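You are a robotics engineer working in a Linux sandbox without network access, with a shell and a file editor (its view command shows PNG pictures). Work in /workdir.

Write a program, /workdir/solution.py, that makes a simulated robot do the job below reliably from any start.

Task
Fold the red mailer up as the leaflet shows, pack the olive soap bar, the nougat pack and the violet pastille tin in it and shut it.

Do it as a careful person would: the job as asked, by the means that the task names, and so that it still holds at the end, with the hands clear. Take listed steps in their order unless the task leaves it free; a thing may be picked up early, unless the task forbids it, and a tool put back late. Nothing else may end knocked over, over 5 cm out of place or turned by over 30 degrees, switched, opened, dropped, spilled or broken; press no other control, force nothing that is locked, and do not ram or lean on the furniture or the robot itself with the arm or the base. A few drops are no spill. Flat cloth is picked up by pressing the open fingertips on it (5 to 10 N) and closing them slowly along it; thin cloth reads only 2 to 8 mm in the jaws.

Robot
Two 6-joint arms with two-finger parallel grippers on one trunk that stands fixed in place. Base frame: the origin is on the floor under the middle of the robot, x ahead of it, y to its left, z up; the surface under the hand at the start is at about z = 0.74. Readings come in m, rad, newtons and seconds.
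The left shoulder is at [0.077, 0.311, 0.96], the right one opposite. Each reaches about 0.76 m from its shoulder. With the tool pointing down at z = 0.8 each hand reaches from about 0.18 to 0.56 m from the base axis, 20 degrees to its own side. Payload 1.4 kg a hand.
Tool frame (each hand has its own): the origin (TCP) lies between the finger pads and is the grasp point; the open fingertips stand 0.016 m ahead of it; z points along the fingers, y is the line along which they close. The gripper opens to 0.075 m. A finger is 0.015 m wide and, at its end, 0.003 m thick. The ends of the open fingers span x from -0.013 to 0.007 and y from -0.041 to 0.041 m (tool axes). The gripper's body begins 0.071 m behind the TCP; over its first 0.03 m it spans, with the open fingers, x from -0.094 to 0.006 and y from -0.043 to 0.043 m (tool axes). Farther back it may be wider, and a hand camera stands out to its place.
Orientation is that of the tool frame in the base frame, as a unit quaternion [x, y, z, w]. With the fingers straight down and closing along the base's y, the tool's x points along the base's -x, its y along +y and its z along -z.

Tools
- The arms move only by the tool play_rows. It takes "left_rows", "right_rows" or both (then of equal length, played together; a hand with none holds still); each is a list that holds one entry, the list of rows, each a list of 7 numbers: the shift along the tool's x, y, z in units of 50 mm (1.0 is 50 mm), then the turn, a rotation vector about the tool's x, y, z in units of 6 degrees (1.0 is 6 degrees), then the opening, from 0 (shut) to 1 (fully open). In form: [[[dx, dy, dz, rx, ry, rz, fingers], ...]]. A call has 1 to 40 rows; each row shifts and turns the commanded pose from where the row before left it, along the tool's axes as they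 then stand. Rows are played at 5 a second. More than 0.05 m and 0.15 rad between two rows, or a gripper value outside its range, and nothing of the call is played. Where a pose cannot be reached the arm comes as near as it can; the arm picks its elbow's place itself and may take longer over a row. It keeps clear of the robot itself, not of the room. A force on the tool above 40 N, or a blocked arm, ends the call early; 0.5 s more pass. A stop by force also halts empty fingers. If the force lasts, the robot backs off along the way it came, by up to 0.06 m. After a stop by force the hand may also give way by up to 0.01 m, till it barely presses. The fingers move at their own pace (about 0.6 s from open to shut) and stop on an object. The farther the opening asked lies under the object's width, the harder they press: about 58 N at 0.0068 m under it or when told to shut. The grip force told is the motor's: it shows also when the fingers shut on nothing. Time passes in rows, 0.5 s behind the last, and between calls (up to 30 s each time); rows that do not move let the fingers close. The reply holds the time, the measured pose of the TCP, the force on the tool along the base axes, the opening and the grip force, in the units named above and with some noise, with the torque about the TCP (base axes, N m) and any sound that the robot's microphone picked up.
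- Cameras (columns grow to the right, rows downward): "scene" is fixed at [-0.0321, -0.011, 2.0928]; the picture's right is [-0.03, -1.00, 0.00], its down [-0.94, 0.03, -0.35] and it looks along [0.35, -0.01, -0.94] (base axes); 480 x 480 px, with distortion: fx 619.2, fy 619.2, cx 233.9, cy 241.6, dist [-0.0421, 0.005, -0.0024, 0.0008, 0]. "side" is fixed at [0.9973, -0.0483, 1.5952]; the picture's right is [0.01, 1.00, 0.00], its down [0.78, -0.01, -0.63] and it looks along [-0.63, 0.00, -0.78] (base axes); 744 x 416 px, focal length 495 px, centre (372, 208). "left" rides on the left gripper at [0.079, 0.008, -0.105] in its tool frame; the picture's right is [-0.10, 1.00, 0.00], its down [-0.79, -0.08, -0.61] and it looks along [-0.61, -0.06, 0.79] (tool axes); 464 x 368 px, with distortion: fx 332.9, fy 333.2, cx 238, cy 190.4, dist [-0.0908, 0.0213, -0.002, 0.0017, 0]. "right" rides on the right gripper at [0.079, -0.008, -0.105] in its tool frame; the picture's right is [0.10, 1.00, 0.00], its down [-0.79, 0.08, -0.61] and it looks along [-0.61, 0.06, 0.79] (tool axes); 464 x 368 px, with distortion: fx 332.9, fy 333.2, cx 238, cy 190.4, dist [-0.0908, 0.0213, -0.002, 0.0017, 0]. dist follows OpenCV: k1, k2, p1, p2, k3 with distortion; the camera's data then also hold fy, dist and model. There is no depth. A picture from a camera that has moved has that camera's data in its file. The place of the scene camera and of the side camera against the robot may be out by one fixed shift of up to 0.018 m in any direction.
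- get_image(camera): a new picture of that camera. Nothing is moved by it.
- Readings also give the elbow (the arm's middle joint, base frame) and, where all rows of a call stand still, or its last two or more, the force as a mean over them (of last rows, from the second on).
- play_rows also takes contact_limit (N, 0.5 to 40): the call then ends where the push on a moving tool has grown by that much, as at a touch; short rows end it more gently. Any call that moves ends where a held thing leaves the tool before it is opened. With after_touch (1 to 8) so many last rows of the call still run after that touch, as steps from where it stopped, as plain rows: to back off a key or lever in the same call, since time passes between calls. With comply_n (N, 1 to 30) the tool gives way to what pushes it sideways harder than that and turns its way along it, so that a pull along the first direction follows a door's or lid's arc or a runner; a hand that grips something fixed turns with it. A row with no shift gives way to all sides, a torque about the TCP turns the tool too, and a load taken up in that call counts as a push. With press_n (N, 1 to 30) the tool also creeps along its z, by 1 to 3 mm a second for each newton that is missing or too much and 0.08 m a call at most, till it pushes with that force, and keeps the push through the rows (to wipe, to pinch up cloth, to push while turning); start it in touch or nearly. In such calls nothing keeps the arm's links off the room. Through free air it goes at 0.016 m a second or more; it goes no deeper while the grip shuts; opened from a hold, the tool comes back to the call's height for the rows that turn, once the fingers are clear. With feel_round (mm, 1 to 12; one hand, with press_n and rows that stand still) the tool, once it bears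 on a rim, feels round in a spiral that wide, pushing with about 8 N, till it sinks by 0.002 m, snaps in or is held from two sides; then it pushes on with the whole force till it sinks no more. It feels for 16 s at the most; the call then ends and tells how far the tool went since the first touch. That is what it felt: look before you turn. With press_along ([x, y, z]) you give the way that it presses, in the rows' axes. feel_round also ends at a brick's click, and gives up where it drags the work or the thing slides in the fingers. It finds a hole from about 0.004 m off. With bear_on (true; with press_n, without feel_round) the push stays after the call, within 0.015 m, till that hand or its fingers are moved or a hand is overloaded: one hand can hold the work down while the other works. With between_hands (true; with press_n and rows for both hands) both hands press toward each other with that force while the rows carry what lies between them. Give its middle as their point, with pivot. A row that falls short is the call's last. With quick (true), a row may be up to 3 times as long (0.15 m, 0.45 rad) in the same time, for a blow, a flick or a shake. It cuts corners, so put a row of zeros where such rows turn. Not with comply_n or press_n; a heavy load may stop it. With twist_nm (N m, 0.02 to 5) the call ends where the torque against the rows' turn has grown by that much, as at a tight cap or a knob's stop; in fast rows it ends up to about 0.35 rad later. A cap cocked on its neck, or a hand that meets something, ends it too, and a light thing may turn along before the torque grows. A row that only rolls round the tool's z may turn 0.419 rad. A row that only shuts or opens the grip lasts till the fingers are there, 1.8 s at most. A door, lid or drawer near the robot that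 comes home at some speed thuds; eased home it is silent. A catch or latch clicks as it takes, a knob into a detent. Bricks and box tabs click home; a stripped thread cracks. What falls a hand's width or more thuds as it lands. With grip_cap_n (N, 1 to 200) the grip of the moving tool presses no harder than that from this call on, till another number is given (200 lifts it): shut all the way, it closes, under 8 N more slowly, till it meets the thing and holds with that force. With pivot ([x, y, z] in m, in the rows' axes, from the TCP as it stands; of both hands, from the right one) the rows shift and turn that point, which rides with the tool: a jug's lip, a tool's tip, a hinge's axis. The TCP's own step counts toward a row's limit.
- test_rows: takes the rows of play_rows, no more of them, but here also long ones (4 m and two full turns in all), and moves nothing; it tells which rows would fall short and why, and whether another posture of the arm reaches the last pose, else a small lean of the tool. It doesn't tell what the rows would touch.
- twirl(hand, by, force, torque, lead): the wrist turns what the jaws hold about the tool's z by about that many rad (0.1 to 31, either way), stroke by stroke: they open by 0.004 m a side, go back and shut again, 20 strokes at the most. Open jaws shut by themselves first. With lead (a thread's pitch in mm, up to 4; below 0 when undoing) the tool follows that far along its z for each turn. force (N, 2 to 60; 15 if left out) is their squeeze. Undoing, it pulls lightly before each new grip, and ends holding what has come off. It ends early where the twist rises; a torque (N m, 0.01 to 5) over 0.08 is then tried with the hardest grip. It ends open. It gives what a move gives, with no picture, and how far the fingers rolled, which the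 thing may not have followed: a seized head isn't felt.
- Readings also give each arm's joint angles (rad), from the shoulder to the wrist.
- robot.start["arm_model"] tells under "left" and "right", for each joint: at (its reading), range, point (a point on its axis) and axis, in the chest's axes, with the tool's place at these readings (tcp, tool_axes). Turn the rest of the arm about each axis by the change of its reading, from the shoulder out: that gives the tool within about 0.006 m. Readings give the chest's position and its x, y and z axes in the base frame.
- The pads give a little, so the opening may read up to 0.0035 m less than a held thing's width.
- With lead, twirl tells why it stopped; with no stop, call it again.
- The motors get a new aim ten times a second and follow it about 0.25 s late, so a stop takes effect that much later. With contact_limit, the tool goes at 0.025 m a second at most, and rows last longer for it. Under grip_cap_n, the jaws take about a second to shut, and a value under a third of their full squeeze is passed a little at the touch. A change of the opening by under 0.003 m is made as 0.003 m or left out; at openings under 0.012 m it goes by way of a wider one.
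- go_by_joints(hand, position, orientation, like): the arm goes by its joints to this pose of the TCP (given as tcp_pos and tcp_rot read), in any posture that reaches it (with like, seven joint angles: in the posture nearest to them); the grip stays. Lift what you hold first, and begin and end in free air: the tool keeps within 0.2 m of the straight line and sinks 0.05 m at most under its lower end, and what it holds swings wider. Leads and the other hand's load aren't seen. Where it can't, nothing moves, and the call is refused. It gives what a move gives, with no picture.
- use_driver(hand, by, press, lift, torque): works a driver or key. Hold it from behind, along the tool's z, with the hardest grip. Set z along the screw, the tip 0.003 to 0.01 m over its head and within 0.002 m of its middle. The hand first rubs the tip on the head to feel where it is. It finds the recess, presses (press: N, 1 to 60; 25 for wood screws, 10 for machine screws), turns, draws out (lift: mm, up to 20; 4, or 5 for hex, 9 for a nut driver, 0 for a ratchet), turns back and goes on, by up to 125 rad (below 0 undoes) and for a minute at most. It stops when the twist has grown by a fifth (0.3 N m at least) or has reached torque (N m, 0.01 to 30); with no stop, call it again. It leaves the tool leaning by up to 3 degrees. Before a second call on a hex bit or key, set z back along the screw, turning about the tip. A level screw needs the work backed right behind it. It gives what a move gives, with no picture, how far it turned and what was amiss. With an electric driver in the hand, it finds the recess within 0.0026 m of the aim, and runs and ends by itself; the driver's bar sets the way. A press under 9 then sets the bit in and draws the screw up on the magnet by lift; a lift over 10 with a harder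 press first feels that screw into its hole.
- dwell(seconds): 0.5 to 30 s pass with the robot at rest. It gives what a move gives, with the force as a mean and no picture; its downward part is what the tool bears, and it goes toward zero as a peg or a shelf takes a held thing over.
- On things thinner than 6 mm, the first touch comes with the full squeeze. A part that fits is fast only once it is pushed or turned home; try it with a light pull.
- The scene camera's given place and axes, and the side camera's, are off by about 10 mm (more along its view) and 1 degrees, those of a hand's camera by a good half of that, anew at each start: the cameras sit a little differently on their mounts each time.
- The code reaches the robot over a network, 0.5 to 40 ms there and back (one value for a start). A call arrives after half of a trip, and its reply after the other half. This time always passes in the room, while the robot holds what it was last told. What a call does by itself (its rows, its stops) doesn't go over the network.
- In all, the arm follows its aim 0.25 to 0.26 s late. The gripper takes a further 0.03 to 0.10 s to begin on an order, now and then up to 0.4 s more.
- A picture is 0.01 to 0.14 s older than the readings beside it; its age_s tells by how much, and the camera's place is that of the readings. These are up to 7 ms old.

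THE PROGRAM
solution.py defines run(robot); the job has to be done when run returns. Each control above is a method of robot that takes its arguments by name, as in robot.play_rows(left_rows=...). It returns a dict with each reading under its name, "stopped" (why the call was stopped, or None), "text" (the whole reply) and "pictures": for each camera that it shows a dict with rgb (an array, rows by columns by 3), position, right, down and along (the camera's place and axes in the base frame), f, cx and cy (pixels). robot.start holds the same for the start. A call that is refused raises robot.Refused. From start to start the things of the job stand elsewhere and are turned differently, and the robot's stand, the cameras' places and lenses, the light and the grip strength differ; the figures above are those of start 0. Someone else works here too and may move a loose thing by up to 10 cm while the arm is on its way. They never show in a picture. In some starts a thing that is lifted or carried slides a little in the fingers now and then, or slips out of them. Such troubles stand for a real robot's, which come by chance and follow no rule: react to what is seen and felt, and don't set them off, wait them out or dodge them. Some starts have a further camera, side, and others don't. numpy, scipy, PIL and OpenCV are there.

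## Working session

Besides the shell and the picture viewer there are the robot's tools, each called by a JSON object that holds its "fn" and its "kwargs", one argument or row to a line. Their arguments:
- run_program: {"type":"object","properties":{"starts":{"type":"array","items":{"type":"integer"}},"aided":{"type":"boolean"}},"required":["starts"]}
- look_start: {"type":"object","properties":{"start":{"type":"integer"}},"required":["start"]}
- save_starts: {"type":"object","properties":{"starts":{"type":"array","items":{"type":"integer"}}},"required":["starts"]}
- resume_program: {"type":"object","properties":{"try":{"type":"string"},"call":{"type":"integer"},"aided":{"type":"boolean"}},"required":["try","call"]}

Start 0 reads:
clock: 0.0
left_tcp_pos: [0.3407, 0.5081, 0.9517]
left_tcp_rot: [-0.001, 1.0, 0.007, 0.001]
left_ft_force: [-0.2, 1.0, -0.4]
left_torque: [0.03, 0.0, 0.0]
left_grip_width: 0.0749
left_grip_force: 0.2
left_joint angles: [-0.565, 0.435, 0.0, 1.405, 1.293, 1.583, -0.564]
left_elbow: [0.171, 0.37, 1.199]
right_tcp_pos: [0.2938, -0.1567, 0.9789]
right_tcp_rot: [0.002, 1.0, -0.002, -0.005]
right_ft_force: [0.3, -0.1, 0.0]
right_torque: [-0.01, -0.03, 0.04]
right_grip_width: 0.0749
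right_grip_force: 0.0
right_joint angles: [0.475, 0.164, 0.0, 1.653, 1.337, 1.569, 0.478]
right_elbow: [0.1159, -0.271, 1.22]
chest position: [-0.0001, 0.0001, 0.9601]
chest axes: [[1.0, -0.0002, 0.0], [0.0002, 1.0, 0.0], [0.0, 0.0, 1.0]]
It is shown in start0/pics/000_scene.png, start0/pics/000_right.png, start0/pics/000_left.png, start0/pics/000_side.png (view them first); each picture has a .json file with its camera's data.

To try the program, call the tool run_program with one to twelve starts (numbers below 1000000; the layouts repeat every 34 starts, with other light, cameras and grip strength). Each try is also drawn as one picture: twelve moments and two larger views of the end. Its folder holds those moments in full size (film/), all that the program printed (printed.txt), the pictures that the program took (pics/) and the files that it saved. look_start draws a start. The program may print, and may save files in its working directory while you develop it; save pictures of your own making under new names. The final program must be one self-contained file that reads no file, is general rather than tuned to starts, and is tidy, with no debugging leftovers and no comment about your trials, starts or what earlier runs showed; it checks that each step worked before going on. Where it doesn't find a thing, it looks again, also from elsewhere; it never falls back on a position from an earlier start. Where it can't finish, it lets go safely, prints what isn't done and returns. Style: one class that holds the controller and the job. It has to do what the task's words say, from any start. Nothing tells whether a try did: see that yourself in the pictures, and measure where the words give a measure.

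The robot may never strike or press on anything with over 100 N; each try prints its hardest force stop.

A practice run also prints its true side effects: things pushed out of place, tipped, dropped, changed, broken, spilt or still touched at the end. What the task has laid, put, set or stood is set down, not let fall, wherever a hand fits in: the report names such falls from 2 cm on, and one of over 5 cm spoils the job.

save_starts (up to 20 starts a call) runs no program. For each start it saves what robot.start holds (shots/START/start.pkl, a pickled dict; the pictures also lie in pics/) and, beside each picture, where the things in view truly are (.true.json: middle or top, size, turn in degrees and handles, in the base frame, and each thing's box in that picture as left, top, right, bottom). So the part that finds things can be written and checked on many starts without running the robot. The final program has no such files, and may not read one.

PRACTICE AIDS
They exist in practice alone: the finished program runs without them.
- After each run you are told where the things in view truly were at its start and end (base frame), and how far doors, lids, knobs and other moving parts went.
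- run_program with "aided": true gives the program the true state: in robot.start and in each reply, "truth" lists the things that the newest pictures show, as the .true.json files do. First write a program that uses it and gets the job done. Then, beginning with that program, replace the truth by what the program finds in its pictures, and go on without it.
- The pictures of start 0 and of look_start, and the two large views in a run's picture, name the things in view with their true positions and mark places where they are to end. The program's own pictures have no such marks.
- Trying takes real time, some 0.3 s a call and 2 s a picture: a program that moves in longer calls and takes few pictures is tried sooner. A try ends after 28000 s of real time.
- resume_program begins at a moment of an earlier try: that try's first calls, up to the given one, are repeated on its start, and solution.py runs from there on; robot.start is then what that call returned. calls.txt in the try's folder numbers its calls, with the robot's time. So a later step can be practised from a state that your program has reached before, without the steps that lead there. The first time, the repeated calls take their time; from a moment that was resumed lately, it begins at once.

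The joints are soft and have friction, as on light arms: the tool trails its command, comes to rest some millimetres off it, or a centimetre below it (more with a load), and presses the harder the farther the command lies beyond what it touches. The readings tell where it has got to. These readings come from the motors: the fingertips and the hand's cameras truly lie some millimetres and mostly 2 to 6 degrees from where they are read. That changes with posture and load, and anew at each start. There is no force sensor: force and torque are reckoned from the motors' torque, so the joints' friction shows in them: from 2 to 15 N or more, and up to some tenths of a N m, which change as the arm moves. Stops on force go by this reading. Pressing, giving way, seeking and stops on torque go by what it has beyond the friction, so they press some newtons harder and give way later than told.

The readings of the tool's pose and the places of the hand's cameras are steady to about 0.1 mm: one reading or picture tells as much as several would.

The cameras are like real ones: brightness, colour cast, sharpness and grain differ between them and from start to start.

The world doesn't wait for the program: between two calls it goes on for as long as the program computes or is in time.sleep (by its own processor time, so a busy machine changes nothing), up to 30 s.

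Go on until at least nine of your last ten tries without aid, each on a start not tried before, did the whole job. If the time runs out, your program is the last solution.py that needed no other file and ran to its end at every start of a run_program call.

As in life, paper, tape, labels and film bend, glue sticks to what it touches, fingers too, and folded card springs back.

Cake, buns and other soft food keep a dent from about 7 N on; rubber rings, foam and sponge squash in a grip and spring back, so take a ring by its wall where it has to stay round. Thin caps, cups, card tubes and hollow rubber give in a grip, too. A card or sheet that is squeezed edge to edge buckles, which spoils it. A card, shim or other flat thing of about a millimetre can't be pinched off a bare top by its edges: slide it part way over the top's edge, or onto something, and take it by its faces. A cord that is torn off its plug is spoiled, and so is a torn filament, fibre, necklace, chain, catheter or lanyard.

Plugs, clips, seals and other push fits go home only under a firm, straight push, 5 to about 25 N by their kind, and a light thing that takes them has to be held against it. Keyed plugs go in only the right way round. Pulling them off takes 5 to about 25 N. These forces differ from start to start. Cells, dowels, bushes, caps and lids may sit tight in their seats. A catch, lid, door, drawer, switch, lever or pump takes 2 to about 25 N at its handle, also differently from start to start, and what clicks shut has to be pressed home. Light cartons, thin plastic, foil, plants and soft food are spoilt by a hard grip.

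```bash
cd /workdir; ls -laR . | head -50; cat start0/pics/*.json; nproc; python3 -c "import numpy, scipy, cv2; print(numpy.__version__, scipy.__version__, cv2.__version__)"
```

```text
.:
total 16
drwxr-xr-x  4 agent agent 4096 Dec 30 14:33 .
drwxr-xr-x 22 root  root  4096 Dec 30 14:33 ..
drwxr-xr-x  2 agent agent 4096 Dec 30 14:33 pics
drwxr-xr-x  3 agent agent 4096 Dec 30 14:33 start0

./pics:
total 8
drwxr-xr-x 2 agent agent 4096 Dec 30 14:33 .
drwxr-xr-x 4 agent agent 4096 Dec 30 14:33 ..

./start0:
total 12
drwxr-xr-x 3 agent agent 4096 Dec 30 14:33 .
drwxr-xr-x 4 agent agent 4096 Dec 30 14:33 ..
drwxr-xr-x 2 agent agent 4096 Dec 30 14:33 pics

./start0/pics:
total 1168
drwxr-xr-x 2 agent agent   4096 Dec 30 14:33 .
drwxr-xr-x 3 agent agent   4096 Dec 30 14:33 ..
-rw-r--r-- 1 agent agent    277 Jan  1  1970 000_left.json
-rw-r--r-- 1 agent agent 196609 Jan  1  1970 000_left.png
-rw-r--r-- 1 agent agent    276 Jan  1  1970 000_right.json
-rw-r--r-- 1 agent agent 222574 Jan  1  1970 000_right.png
-rw-r--r-- 1 agent agent    277 Jan  1  1970 000_scene.json
-rw-r--r-- 1 agent agent 320725 Jan  1  1970 000_scene.png
-rw-r--r-- 1 agent agent    195 Jan  1  1970 000_side.json
-rw-r--r-- 1 agent agent 419900 Jan  1  1970 000_side.png
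{"position": [0.2613, 0.5137, 1.0574], "right": [0.0943, 0.9955, 0.0145], "down": [0.7865, -0.0833, 0.6119], "along": [0.6104, -0.0463, -0.7908], "f": 332.9, "cx": 238.0, "cy": 190.4, "fy": 333.2, "dist": [-0.0908, 0.0213, -0.002, 0.0017, 0], "model": "radial", "age_s": 0.085}{"position": [0.2156, -0.1642, 1.0844], "right": [-0.0957, 0.9955, -0.0031], "down": [0.7941, 0.0782, 0.6028], "along": [0.6002, 0.0552, -0.798], "f": 332.9, "cx": 238.0, "cy": 190.4, "fy": 333.2, "dist": [-0.0908, 0.0213, -0.002, 0.0017, 0], "model": "radial", "age_s": 0.08}{"position": [-0.0321, -0.011, 2.0928], "right": [-0.0289, -0.9996, 0.0], "down": [-0.9365, 0.027, -0.3496], "along": [0.3494, -0.0101, -0.9369], "f": 619.2, "cx": 233.9, "cy": 241.6, "fy": 619.2, "dist": [-0.0421, 0.005, -0.0024, 0.0008, 0], "model": "radial", "age_s": 0.101}{"position": [0.9973, -0.0483, 1.5952], "right": [0.0066, 1.0, 0.0], "down": [0.7786, -0.0052, -0.6275], "along": [-0.6275, 0.0042, -0.7786], "f": 495.3, "cx": 372.0, "cy": 208.0, "age_s": 0.076}2
2.3.5 1.16.1 4.12.0
```

View /workdir/start0/pics/000_scene.png

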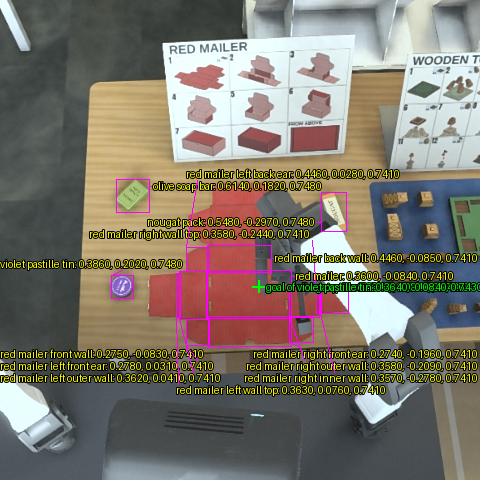

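View /workdir/start0/pics/000_side.png

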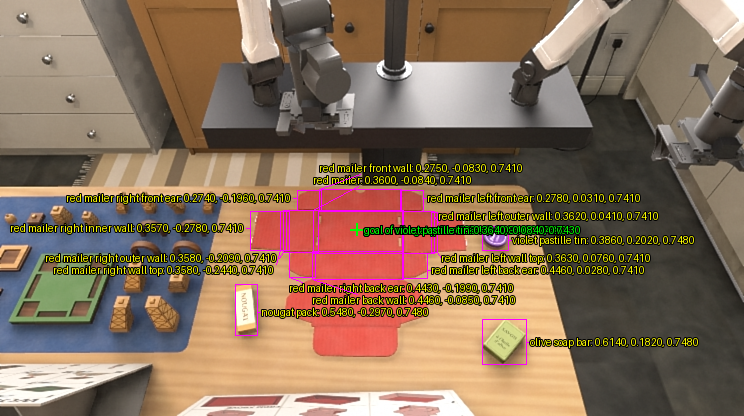

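View /workdir/start0/pics/000_right.png

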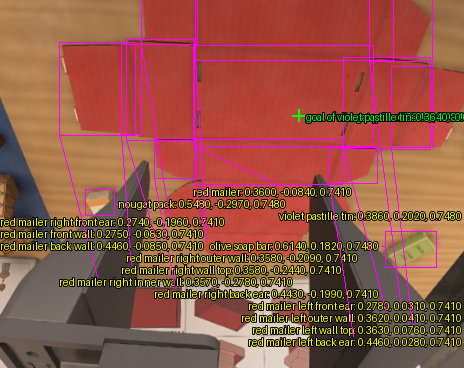

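View /workdir/start0/pics/000_left.png

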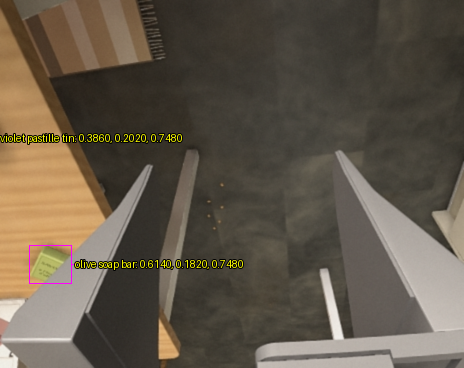

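{"fn": "save_starts", "kwargs": {
  "starts": [0,1,2,3,4,5,6,7,8,9,10,11,12,13,14,15,16,17,18,19]
}}

```text
shots/0: start.pkl, pics/000_scene.true.json, pics/000_right.true.json, pics/000_left.true.json, pics/000_side.true.json
shots/1: start.pkl, pics/000_scene.true.json, pics/000_right.true.json, pics/000_left.true.json, pics/000_side.true.json
shots/2: start.pkl, pics/000_scene.true.json, pics/000_right.true.json, pics/000_left.true.json, pics/000_side.true.json
shots/3: start.pkl, pics/000_scene.true.json, pics/000_right.true.json, pics/000_left.true.json, pics/000_side.true.json
shots/4: start.pkl, pics/000_scene.true.json, pics/000_right.true.json, pics/000_left.true.json, pics/000_side.true.json
shots/5: start.pkl, pics/000_scene.true.json, pics/000_right.true.json, pics/000_left.true.json, pics/000_side.true.json
shots/6: start.pkl, pics/000_scene.true.json, pics/000_right.true.json, pics/000_left.true.json, pics/000_side.true.json
shots/7: start.pkl, pics/000_scene.true.json, pics/000_right.true.json, pics/000_left.true.json, pics/000_side.true.json
shots/8: start.pkl, pics/000_scene.true.json, pics/000_right.true.json, pics/000_left.true.json, pics/000_side.true.json
shots/9: start.pkl, pics/000_scene.true.json, pics/000_right.true.json, pics/000_left.true.json, pics/000_side.true.json
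shots/10: start.pkl, pics/000_scene.true.json, pics/000_right.true.json, pics/000_left.true.json, pics/000_side.true.json
shots/11: start.pkl, pics/000_scene.true.json, pics/000_right.true.json, pics/000_left.true.json, pics/000_side.true.json
shots/12: start.pkl, pics/000_scene.true.json, pics/000_right.true.json, pics/000_left.true.json, pics/000_side.true.json
shots/13: start.pkl, pics/000_scene.true.json, pics/000_right.true.json, pics/000_left.true.json, pics/000_side.true.json
shots/14: start.pkl, pics/000_scene.true.json, pics/000_right.true.json, pics/000_left.true.json, pics/000_side.true.json
shots/15: start.pkl, pics/000_scene.true.json, pics/000_right.true.json, pics/000_left.true.json, pics/000_side.true.json
shots/16: start.pkl, pics/000_scene.true.json, pics/000_right.true.json, pics/000_left.true.json, pics/000_side.true.json
shots/17: start.pkl, pics/000_scene.true.json, pics/000_right.true.json, pics/000_left.true.json, pics/000_side.true.json
shots/18: start.pkl, pics/000_scene.true.json, pics/000_right.true.json, pics/000_left.true.json, pics/000_side.true.json
shots/19: start.pkl, pics/000_scene.true.json, pics/000_right.true.json, pics/000_left.true.json, pics/000_side.true.json
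```

{"fn": "save_starts", "kwargs": {
  "starts": [20,21,22,23,24,25,26,27,28,29,30,31,32,33]
}}

```text
shots/20: start.pkl, pics/000_scene.true.json, pics/000_right.true.json, pics/000_left.true.json, pics/000_side.true.json
shots/21: start.pkl, pics/000_scene.true.json, pics/000_right.true.json, pics/000_left.true.json, pics/000_side.true.json
shots/22: start.pkl, pics/000_scene.true.json, pics/000_right.true.json, pics/000_left.true.json, pics/000_side.true.json
shots/23: start.pkl, pics/000_scene.true.json, pics/000_right.true.json, pics/000_left.true.json, pics/000_side.true.json
shots/24: start.pkl, pics/000_scene.true.json, pics/000_right.true.json, pics/000_left.true.json, pics/000_side.true.json
shots/25: start.pkl, pics/000_scene.true.json, pics/000_right.true.json, pics/000_left.true.json, pics/000_side.true.json
shots/26: start.pkl, pics/000_scene.true.json, pics/000_right.true.json, pics/000_left.true.json, pics/000_side.true.json
shots/27: start.pkl, pics/000_scene.true.json, pics/000_right.true.json, pics/000_left.true.json, pics/000_side.true.json
shots/28: start.pkl, pics/000_scene.true.json, pics/000_right.true.json, pics/000_left.true.json, pics/000_side.true.json
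shots/29: start.pkl, pics/000_scene.true.json, pics/000_right.true.json, pics/000_left.true.json, pics/000_side.true.json
shots/30: start.pkl, pics/000_scene.true.json, pics/000_right.true.json, pics/000_left.true.json, pics/000_side.true.json
shots/31: start.pkl, pics/000_scene.true.json, pics/000_right.true.json, pics/000_left.true.json, pics/000_side.true.json
shots/32: start.pkl, pics/000_scene.true.json, pics/000_right.true.json, pics/000_left.true.json, pics/000_side.true.json
shots/33: start.pkl, pics/000_scene.true.json, pics/000_right.true.json, pics/000_left.true.json, pics/000_side.true.json
```

```bash
cd /workdir; ls shots/0 shots/0/pics; cat shots/0/pics/000_scene.true.json; echo; python3 -c "
import pickle
s=pickle.load(open('shots/0/start.pkl','rb'))
for k,v in s.items():
    if k=='pictures':
        for c,p in v.items(): print(c,{a:(b if a!='rgb' else b.shape) for a,b in p.items()})
    else: print(k,v)
"
```

```text
shots/0:
pics
start.pkl

shots/0/pics:
000_left.json
000_left.png
000_left.true.json
000_right.json
000_right.png
000_right.true.json
000_scene.json
000_scene.png
000_scene.true.json
000_side.json
000_side.png
000_side.true.json
{"time_s": 0.0, "things": [{"name": "red mailer", "centre": [0.36, -0.084, 0.741], "size": [0.186, 0.108, 0.003], "yaw": -91.0, "tilt": 0, "foot_top_z": [0.74, 0.743], "box": [206, 270, 291, 318]}, {"name": "olive soap bar", "centre": [0.614, 0.182, 0.748], "size": [0.046, 0.07, 0.017], "yaw": 46.0, "tilt": 0, "foot_top_z": [0.74, 0.757], "box": [116, 179, 149, 212]}, {"name": "red mailer inside", "top": [0.364, -0.084, 0.743], "size": [0.142, 0.081], "yaw": -91.0}, {"name": "nougat pack", "centre": [0.548, -0.297, 0.748], "size": [0.032, 0.095, 0.017], "yaw": -77.0, "tilt": 0, "foot_top_z": [0.74, 0.757], "box":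 [321, 192, 346, 231]}, {"name": "violet pastille tin", "centre": [0.386, 0.202, 0.748], "size": [0.05, 0.05, 0.017], "yaw": 157.0, "tilt": 0, "foot_top_z": [0.74, 0.757], "box": [111, 275, 133, 298]}, {"name": "red mailer right front ear", "centre": [0.274, -0.196, 0.741], "handles": [[0.278, -0.215, 0.741]], "moves": "turns", "axis": [-1.0, 0.02, 0.0], "pivot": [0.273, -0.173, 0.741], "now": -0.0, "shut_open": [90.0, 0.0], "box": [289, 316, 313, 342]}, {"name": "red mailer front wall", "centre": [0.275, -0.083, 0.741], "moves": "turns", "axis": [0.02, 1.0, 0.0], "pivot": [0.306, -0.083, 0.741], "now": 0.0, "shut_open": [90.0, 0.0], "box": [208, 316, 291, 346]}, {"name": "red mailer right outer wall", "centre": [0.358, -0.209, 0.741], "moves": "turns", "axis": [-1.0, 0.02, 0.0], "pivot": [0.359, -0.177, 0.741], "now": -0.0, "shut_open": [90.0, 0.0], "box": [289, 285, 319, 317]}, {"name": "red mailer right wall top", "centre": [0.358, -0.244, 0.741], "moves": "turns", "axis": [-1.0, 0.02, 0.0], "pivot": [0.358, -0.24, 0.741], "now": 0.0, "shut_open": [90.0, 0.0], "box": [316, 291, 321, 313]}, {"name": "red mailer right inner wall", "centre": [0.357, -0.278, 0.741], "handles": [[0.357, -0.301, 0.741]], "moves": "turns", "axis": [-1.0, 0.02, 0.0], "pivot": [0.358, -0.247, 0.741], "now": 0.0, "shut_open": [90.0, 0.0], "box": [320, 285, 348, 313]}, {"name": "red mailer right back ear", "centre": [0.443, -0.199, 0.741], "handles": [[0.438, -0.217, 0.741]], "moves": "turns", "axis": [-1.0, 0.02, 0.0], "pivot": [0.445, -0.175, 0.741], "now": 0.0, "shut_open": [90.0, 0.0]}, {"name": "red mailer back wall", "centre": [0.446, -0.085, 0.741], "moves": "turns", "axis": [-0.02, -1.0, 0.0], "pivot": [0.414, -0.085, 0.741], "now": -0.0, "shut_open": [90.0, 0.0], "box": [207, 245, 271,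 272]}, {"name": "red mailer left front ear", "centre": [0.278, 0.031, 0.741], "handles": [[0.282, 0.049, 0.741]], "moves": "turns", "axis": [1.0, -0.02, 0.0], "pivot": [0.276, 0.007, 0.741], "now": -0.0, "shut_open": [90.0, 0.0], "box": [186, 319, 209, 345]}, {"name": "red mailer left outer wall", "centre": [0.362, 0.041, 0.741], "moves": "turns", "axis": [1.0, -0.02, 0.0], "pivot": [0.362, 0.009, 0.741], "now": -0.0, "shut_open": [90.0, 0.0], "box": [179, 271, 207, 319]}, {"name": "red mailer left wall top", "centre": [0.363, 0.076, 0.741], "moves": "turns", "axis": [1.0, -0.02, 0.0], "pivot": [0.363, 0.072, 0.741], "now": 0.0, "shut_open": [90.0, 0.0], "box": [176, 273, 180, 317]}, {"name": "red mailer left back ear", "centre": [0.446, 0.028, 0.741], "handles": [[0.443, 0.047, 0.741]], "moves": "turns", "axis": [1.0, -0.02, 0.0], "pivot": [0.448, 0.004, 0.741], "now": 0.0, "shut_open": [90.0, 0.0], "box": [186, 247, 208, 271]}]}
stopped None
text clock: 0.0
left_tcp_pos: [0.3407, 0.5081, 0.9517]
left_tcp_rot: [-0.001, 1.0, 0.007, 0.001]
left_ft_force: [-0.2, 1.0, -0.4]
left_torque: [0.03, 0.0, 0.0]
left_grip_width: 0.0749
left_grip_force: 0.2
left_joint angles: [-0.565, 0.435, 0.0, 1.405, 1.293, 1.583, -0.564]
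left_elbow: [0.171, 0.37, 1.199]
right_tcp_pos: [0.2938, -0.1567, 0.9789]
right_tcp_rot: [0.002, 1.0, -0.002, -0.005]
right_ft_force: [0.3, -0.1, 0.0]
right_torque: [-0.01, -0.03, 0.04]
right_grip_width: 0.0749
right_grip_force: 0.0
right_joint angles: [0.475, 0.164, 0.0, 1.653, 1.337, 1.569, 0.478]
right_elbow: [0.1159, -0.271, 1.22]
chest position: [-0.0001, 0.0001, 0.9601]
chest axes: [[1.0, -0.0002, 0.0], [0.0002, 1.0, 0.0], [0.0, 0.0, 1.0]]
clock 0.0
left_tcp_pos [0.3407, 0.5081, 0.9517]
left_tcp_rot [-0.001, 1.0, 0.007, 0.001]
left_ft_force [-0.2, 1.0, -0.4]
left_torque [0.03, 0.0, 0.0]
left_grip_width 0.0749
left_grip_force 0.2
left_joint angles [-0.565, 0.435, 0.0, 1.405, 1.293, 1.583, -0.564]
left_elbow [0.171, 0.37, 1.199]
right_tcp_pos [0.2938, -0.1567, 0.9789]
right_tcp_rot [0.002, 1.0, -0.002, -0.005]
right_ft_force [0.3, -0.1, 0.0]
right_torque [-0.01, -0.03, 0.04]
right_grip_width 0.0749
right_grip_force 0.0
right_joint angles [0.475, 0.164, 0.0, 1.653, 1.337, 1.569, 0.478]
right_elbow [0.1159, -0.271, 1.22]
chest position [-0.0001, 0.0001, 0.9601]
chest axes [[1.0, -0.0002, 0.0], [0.0002, 1.0, 0.0], [0.0, 0.0, 1.0]]
scene {'position': array([-0.0321, -0.011 ,  2.0928]), 'right': array([-0.0289, -0.9996,  0.    ]), 'down': array([-0.9365,  0.027 , -0.3496]), 'along': array([ 0.3494, -0.0101, -0.9369]), 'f': 619.2, 'cx': 233.9, 'cy': 241.6, 'fy': 619.2, 'dist': array([-0.0421,  0.005 , -0.0024,  0.0008,  0.    ]), 'model': 'radial', 'age_s': 0.101, 'rgb': (480, 480, 3)}
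right {'position': array([ 0.2156, -0.1642,  1.0844]), 'right': array([-0.0957,  0.9955, -0.0031]), 'down': array([0.7941, 0.0782, 0.6028]), 'along': array([ 0.6002,  0.0552, -0.798 ]), 'f': 332.9, 'cx': 238.0, 'cy': 190.4, 'fy': 333.2, 'dist': array([-0.0908,  0.0213, -0.002 ,  0.0017,  0.    ]), 'model': 'radial', 'age_s': 0.08, 'rgb': (368, 464, 3)}
left {'position': array([0.2613, 0.5137, 1.0574]), 'right': array([0.0943, 0.9955, 0.0145]), 'down': array([ 0.7865, -0.0833,  0.6119]), 'along': array([ 0.6104, -0.0463, -0.7908]), 'f': 332.9, 'cx': 238.0, 'cy': 190.4, 'fy': 333.2, 'dist': array([-0.0908,  0.0213, -0.002 ,  0.0017,  0.    ]), 'model': 'radial', 'age_s': 0.085, 'rgb': (368, 464, 3)}
side {'position': array([ 0.9973, -0.0483,  1.5952]), 'right': array([0.0066, 1.    , 0.    ]), 'down': array([ 0.7786, -0.0052, -0.6275]), 'along': array([-0.6275,  0.0042, -0.7786]), 'f': 495.3, 'cx': 372.0, 'cy': 208.0, 'age_s': 0.076, 'rgb': (416, 744, 3)}
arm_model {'left': {'at': [-0.56531, 0.43529, 0.0, 1.40464, 1.29277, 1.58232, -0.56374], 'range': [[-2.58309, 3.01942], [-1.53589, 2.05949], [0.0, 0.0], [0.03491, 3.05433], [-1.53589, 1.53589], [0.03491, 3.10669], [-2.05949, 2.05949]], 'point': [[0.06, 0.3, -0.0409], [0.0769, 0.3107, 0.0], [0.0769, 0.3107, 0.0], [0.1709, 0.3703, 0.2394], [0.3838, 0.5054, 0.2321], [0.4177, 0.5269, 0.1584], [0.3844, 0.5063, 0.1228]], 'axis': [[0.0, 0.0, -1.0], [-0.5357, 0.8444, 0.0], [0.0, 0.0, 0.0], [-0.5357, 0.8444, 0.0], [-0.5357, 0.8444, 0.0], [0.8444, 0.5357, 0.009], [-0.0014, -0.0146, 0.9999]], 'slides': [False, False, False, False, False, False, False], 'tcp': [0.3406, 0.5081, -0.0083], 'tool_axes': [[-1.0, -0.0017, -0.0014], [-0.0017, 0.9999, 0.0146], [0.0014, 0.0146, -0.9999]]}, 'right': {'at': [0.47473, 0.16389, 0.0, 1.65318, 1.33622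, 1.56905, 0.47787], 'range': [[-2.58309, 3.01942], [-1.53589, 2.05949], [0.0, 0.0], [0.03491, 3.05433], [-1.53589, 1.53589], [0.03491, 3.10669], [-2.05949, 2.05949]], 'point': [[0.06, -0.3, -0.0409], [0.0778, -0.2908, 0.0], [0.0778, -0.2908, 0.0], [0.1161, -0.2711, 0.2605], [0.3404, -0.1558, 0.2589], [0.3748, -0.1382, 0.1845], [0.3393, -0.1564, 0.1496]], 'axis': [[0.0, 0.0, 1.0], [-0.4572, 0.8894, 0.0], [0.0, 0.0, 0.0], [-0.4572, 0.8894, 0.0], [-0.4572, 0.8894, 0.0], [-0.8893, -0.4571, 0.0117], [-0.0112, -0.0038, -0.9999]], 'slides': [False, False, False, False, False, False, False], 'tcp': [0.2938, -0.1567, 0.0191], 'tool_axes': [[-0.9999, 0.0031, 0.0112], [0.0031, 1.0, -0.0038], [-0.0112, -0.0038, -0.9999]]}}
```

```bash
cd /workdir; mkdir -p tmp; python3 -c "
import pickle, numpy as np, cv2
from PIL import Image
ims=[]
for i in range(34):
    s=pickle.load(open(f'shots/{i}/start.pkl','rb'))
    p=s.get('pictures',s)
    print(i,[ (c,s[c]['rgb'].shape) for c in ['scene','side','left','right'] if c in s], 'pictures' in s, s['left_tcp_pos'], s['right_tcp_pos'])
    ims.append(s['scene']['rgb'])
for k in range(3):
    sub=ims[k*12:k*12+12]
    while len(sub)<12: sub.append(np.zeros_like(ims[0]))
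    Image.fromarray(np.vstack([np.hstack(sub[r*4:r*4+4]) for r in range(3)])).save(f'tmp/m{k}.png')
"
```

```text
0 [] True [0.3407, 0.5081, 0.9517] [0.2938, -0.1567, 0.9789]Traceback (most recent call last):
  File "<string>", line 9, in <module>
    ims.append(s['scene']['rgb'])
               ~^^^^^^^^^
KeyError: 'scene'
```

```bash
cd /workdir; mkdir -p tmp; python3 -c "
import pickle, numpy as np, cv2
from PIL import Image
ims=[]
for i in range(34):
    s=pickle.load(open(f'shots/{i}/start.pkl','rb'))
    p=s['pictures']
    print(i,[ (c,p[c]['rgb'].shape) for c in p], s['left_tcp_pos'], s['right_tcp_pos'], s['chest position'])
    ims.append(p['scene']['rgb'])
for k in range(3):
    sub=ims[k*12:k*12+12]
    while len(sub)<12: sub.append(np.zeros_like(ims[0]))
    Image.fromarray(np.vstack([np.hstack(sub[r*4:r*4+4]) for r in range(3)])).save(f'tmp/m{k}.png')
"
```

```text
0 [('scene', (480, 480, 3)), ('right', (368, 464, 3)), ('left', (368, 464, 3)), ('side', (416, 744, 3))] [0.3407, 0.5081, 0.9517] [0.2938, -0.1567, 0.9789] [-0.0001, 0.0001, 0.9601]
1 [('scene', (480, 480, 3)), ('right', (368, 464, 3)), ('left', (368, 464, 3)), ('side', (416, 744, 3))] [0.2981, 0.2597, 0.9982] [0.2643, -0.0696, 0.9754] [-0.0001, 0.0, 0.96]
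2 [('scene', (480, 480, 3)), ('right', (368, 464, 3)), ('left', (368, 464, 3)), ('side', (416, 744, 3))] [0.2722, 0.4472, 0.9905] [0.3084, -0.1268, 0.9514] [0.0, 0.0001, 0.9599]
3 [('scene', (480, 480, 3)), ('right', (368, 464, 3)), ('left', (368, 464, 3)), ('side', (416, 744, 3))] [0.2955, 0.4098, 0.9769] [0.3001, -0.2568, 0.9528] [-0.0001, 0.0001, 0.9599]
4 [('scene', (480, 480, 3)), ('right', (368, 464, 3)), ('left', (368, 464, 3)), ('side', (416, 744, 3))] [0.3358, 0.2074, 0.9828] [0.2681, -0.0535, 0.952] [0.0001, -0.0001, 0.9598]
5 [('scene', (480, 480, 3)), ('right', (368, 464, 3)), ('left', (368, 464, 3)), ('side', (416, 744, 3))] [0.286, 0.1721, 1.0037] [0.2677, -0.0534, 1.0046] [0.0, 0.0001, 0.9601]
6 [('scene', (480, 480, 3)), ('right', (368, 464, 3)), ('left', (368, 464, 3)), ('side', (416, 744, 3))] [0.2641, 0.0691, 1.0062] [0.291, -0.1621, 0.9998] [0.0, -0.0001, 0.9601]
7 [('scene', (480, 480, 3)), ('right', (368, 464, 3)), ('left', (368, 464, 3)), ('side', (416, 744, 3))] [0.2434, 0.483, 1.0112] [0.3238, -0.0788, 0.9512] [0.0001, 0.0002, 0.96]
8 [('scene', (480, 480, 3)), ('right', (368, 464, 3)), ('left', (368, 464, 3)), ('side', (416, 744, 3))] [0.3417, 0.1957, 0.9509] [0.2659, -0.0574, 0.9834] [0.0001, 0.0001, 0.96]
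9 [('scene', (480, 480, 3)), ('right', (368, 464, 3)), ('left', (368, 464, 3)), ('side', (416, 744, 3))] [0.3825, 0.2915, 0.9513] [0.2714, -0.0243, 0.9525] [-0.0001, 0.0001, 0.9601]
10 [('scene', (480, 480, 3)), ('right', (368, 464, 3)), ('left', (368, 464, 3)), ('side', (416, 744, 3))] [0.345, 0.191, 0.9513] [0.3202, -0.0962, 0.9515] [0.0002, -0.0001, 0.96]
11 [('scene', (480, 480, 3)), ('right', (368, 464, 3)), ('left', (368, 464, 3)), ('side', (416, 744, 3))] [0.3159, 0.1071, 0.9528] [0.2845, -0.1734, 1.015] [0.0001, -0.0, 0.9601]
12 [('scene', (480, 480, 3)), ('right', (368, 464, 3)), ('left', (368, 464, 3)), ('side', (416, 744, 3))] [0.2716, 0.0325, 0.9531] [0.2898, -0.2701, 1.0049] [0.0001, -0.0, 0.9599]
13 [('scene', (480, 480, 3)), ('right', (368, 464, 3)), ('left', (368, 464, 3)), ('side', (416, 744, 3))] [0.3799, 0.2247, 0.9527] [0.314, -0.1116, 0.9525] [-0.0002, 0.0001, 0.9601]
14 [('scene', (480, 480, 3)), ('right', (368, 464, 3)), ('left', (368, 464, 3)), ('side', (416, 744, 3))] [0.2925, 0.4155, 0.9501] [0.3282, -0.219, 0.9525] [-0.0, 0.0, 0.9602]
15 [('scene', (480, 480, 3)), ('right', (368, 464, 3)), ('left', (368, 464, 3)), ('side', (416, 744, 3))] [0.3016, 0.1435, 1.0045] [0.3199, -0.0957, 0.9514] [0.0001, 0.0, 0.9602]
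16 [('scene', (480, 480, 3)), ('right', (368, 464, 3)), ('left', (368, 464, 3)), ('side', (416, 744, 3))] [0.3179, 0.229, 0.9952] [0.2677, -0.053, 1.0077] [-0.0, -0.0, 0.9601]
17 [('scene', (480, 480, 3)), ('right', (368, 464, 3)), ('left', (368, 464, 3)), ('side', (416, 744, 3))] [0.3042, 0.1372, 1.0056] [0.32, -0.093, 0.9515] [-0.0, 0.0001, 0.96]
18 [('scene', (480, 480, 3)), ('right', (368, 464, 3)), ('left', (368, 464, 3)), ('side', (416, 744, 3))] [0.3681, 0.2852, 0.9508] [0.3206, -0.0915, 0.9513] [0.0, 0.0, 0.9601]
19 [('scene', (480, 480, 3)), ('right', (368, 464, 3)), ('left', (368, 464, 3)), ('side', (416, 744, 3))] [0.315, 0.1134, 0.9732] [0.3454, -0.1881, 0.9514] [0.0001, 0.0001, 0.96]
20 [('scene', (480, 480, 3)), ('right', (368, 464, 3)), ('left', (368, 464, 3)), ('side', (416, 744, 3))] [0.3457, 0.1899, 0.9716] [0.261, -0.0784, 0.9965] [0.0001, 0.0001, 0.9601]
21 [('scene', (480, 480, 3)), ('right', (368, 464, 3)), ('left', (368, 464, 3)), ('side', (416, 744, 3))] [0.2669, 0.0576, 1.0083] [0.3169, -0.2351, 0.9525] [-0.0, 0.0001, 0.96]
22 [('scene', (480, 480, 3)), ('right', (368, 464, 3)), ('left', (368, 464, 3)), ('side', (416, 744, 3))] [0.3296, 0.52, 0.9526] [0.3551, -0.1725, 0.9513] [-0.0001, 0.0002, 0.96]
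23 [('scene', (480, 480, 3)), ('right', (368, 464, 3)), ('left', (368, 464, 3)), ('side', (416, 744, 3))] [0.3398, 0.2023, 0.9506] [0.2679, -0.0487, 0.9513] [0.0001, 0.0003, 0.9599]
24 [('scene', (480, 480, 3)), ('right', (368, 464, 3)), ('left', (368, 464, 3)), ('side', (416, 744, 3))] [0.3202, 0.0931, 0.9528] [0.359, -0.1608, 0.9523] [-0.0, -0.0, 0.9599]
25 [('scene', (480, 480, 3)), ('right', (368, 464, 3)), ('left', (368, 464, 3)), ('side', (416, 744, 3))] [0.299, 0.1465, 1.0178] [0.3164, -0.1065, 0.9511] [0.0001, 0.0001, 0.96]
26 [('scene', (480, 480, 3)), ('right', (368, 464, 3)), ('left', (368, 464, 3)), ('side', (416, 744, 3))] [0.3548, 0.1706, 0.9513] [0.3137, -0.1127, 0.9515] [0.0002, -0.0001, 0.96]
27 [('scene', (480, 480, 3)), ('right', (368, 464, 3)), ('left', (368, 464, 3)), ('side', (416, 744, 3))] [0.3065, 0.1298, 1.0139] [0.3136, -0.1138, 0.9514] [0.0002, -0.0001, 0.96]
28 [('scene', (480, 480, 3)), ('right', (368, 464, 3)), ('left', (368, 464, 3)), ('side', (416, 744, 3))] [0.2863, 0.4253, 0.9839] [0.2866, -0.172, 1.0028] [-0.0, 0.0, 0.9599]
29 [('scene', (480, 480, 3)), ('right', (368, 464, 3)), ('left', (368, 464, 3)), ('side', (416, 744, 3))] [0.307, 0.133, 1.0133] [0.3064, -0.133, 0.9728] [-0.0001, 0.0, 0.9598]
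30 [('scene', (480, 480, 3)), ('right', (368, 464, 3)), ('left', (368, 464, 3)), ('side', (416, 744, 3))] [0.2805, 0.437, 1.0101] [0.3365, -0.2056, 0.9513] [-0.0001, -0.0, 0.9599]
31 [('scene', (480, 480, 3)), ('right', (368, 464, 3)), ('left', (368, 464, 3)), ('side', (416, 744, 3))] [0.3064, 0.2482, 0.995] [0.2695, -0.0416, 0.9518] [-0.0001, 0.0001, 0.96]
32 [('scene', (480, 480, 3)), ('right', (368, 464, 3)), ('left', (368, 464, 3)), ('side', (416, 744, 3))] [0.3255, 0.0788, 0.9524] [0.2869, -0.1713, 0.9967] [0.0001, 0.0001, 0.9598]
33 [('scene', (480, 480, 3)), ('right', (368, 464, 3)), ('left', (368, 464, 3)), ('side', (416, 744, 3))] [0.2604, 0.4614, 1.009] [0.3589, -0.1647, 0.9524] [-0.0, -0.0001, 0.9599]
```

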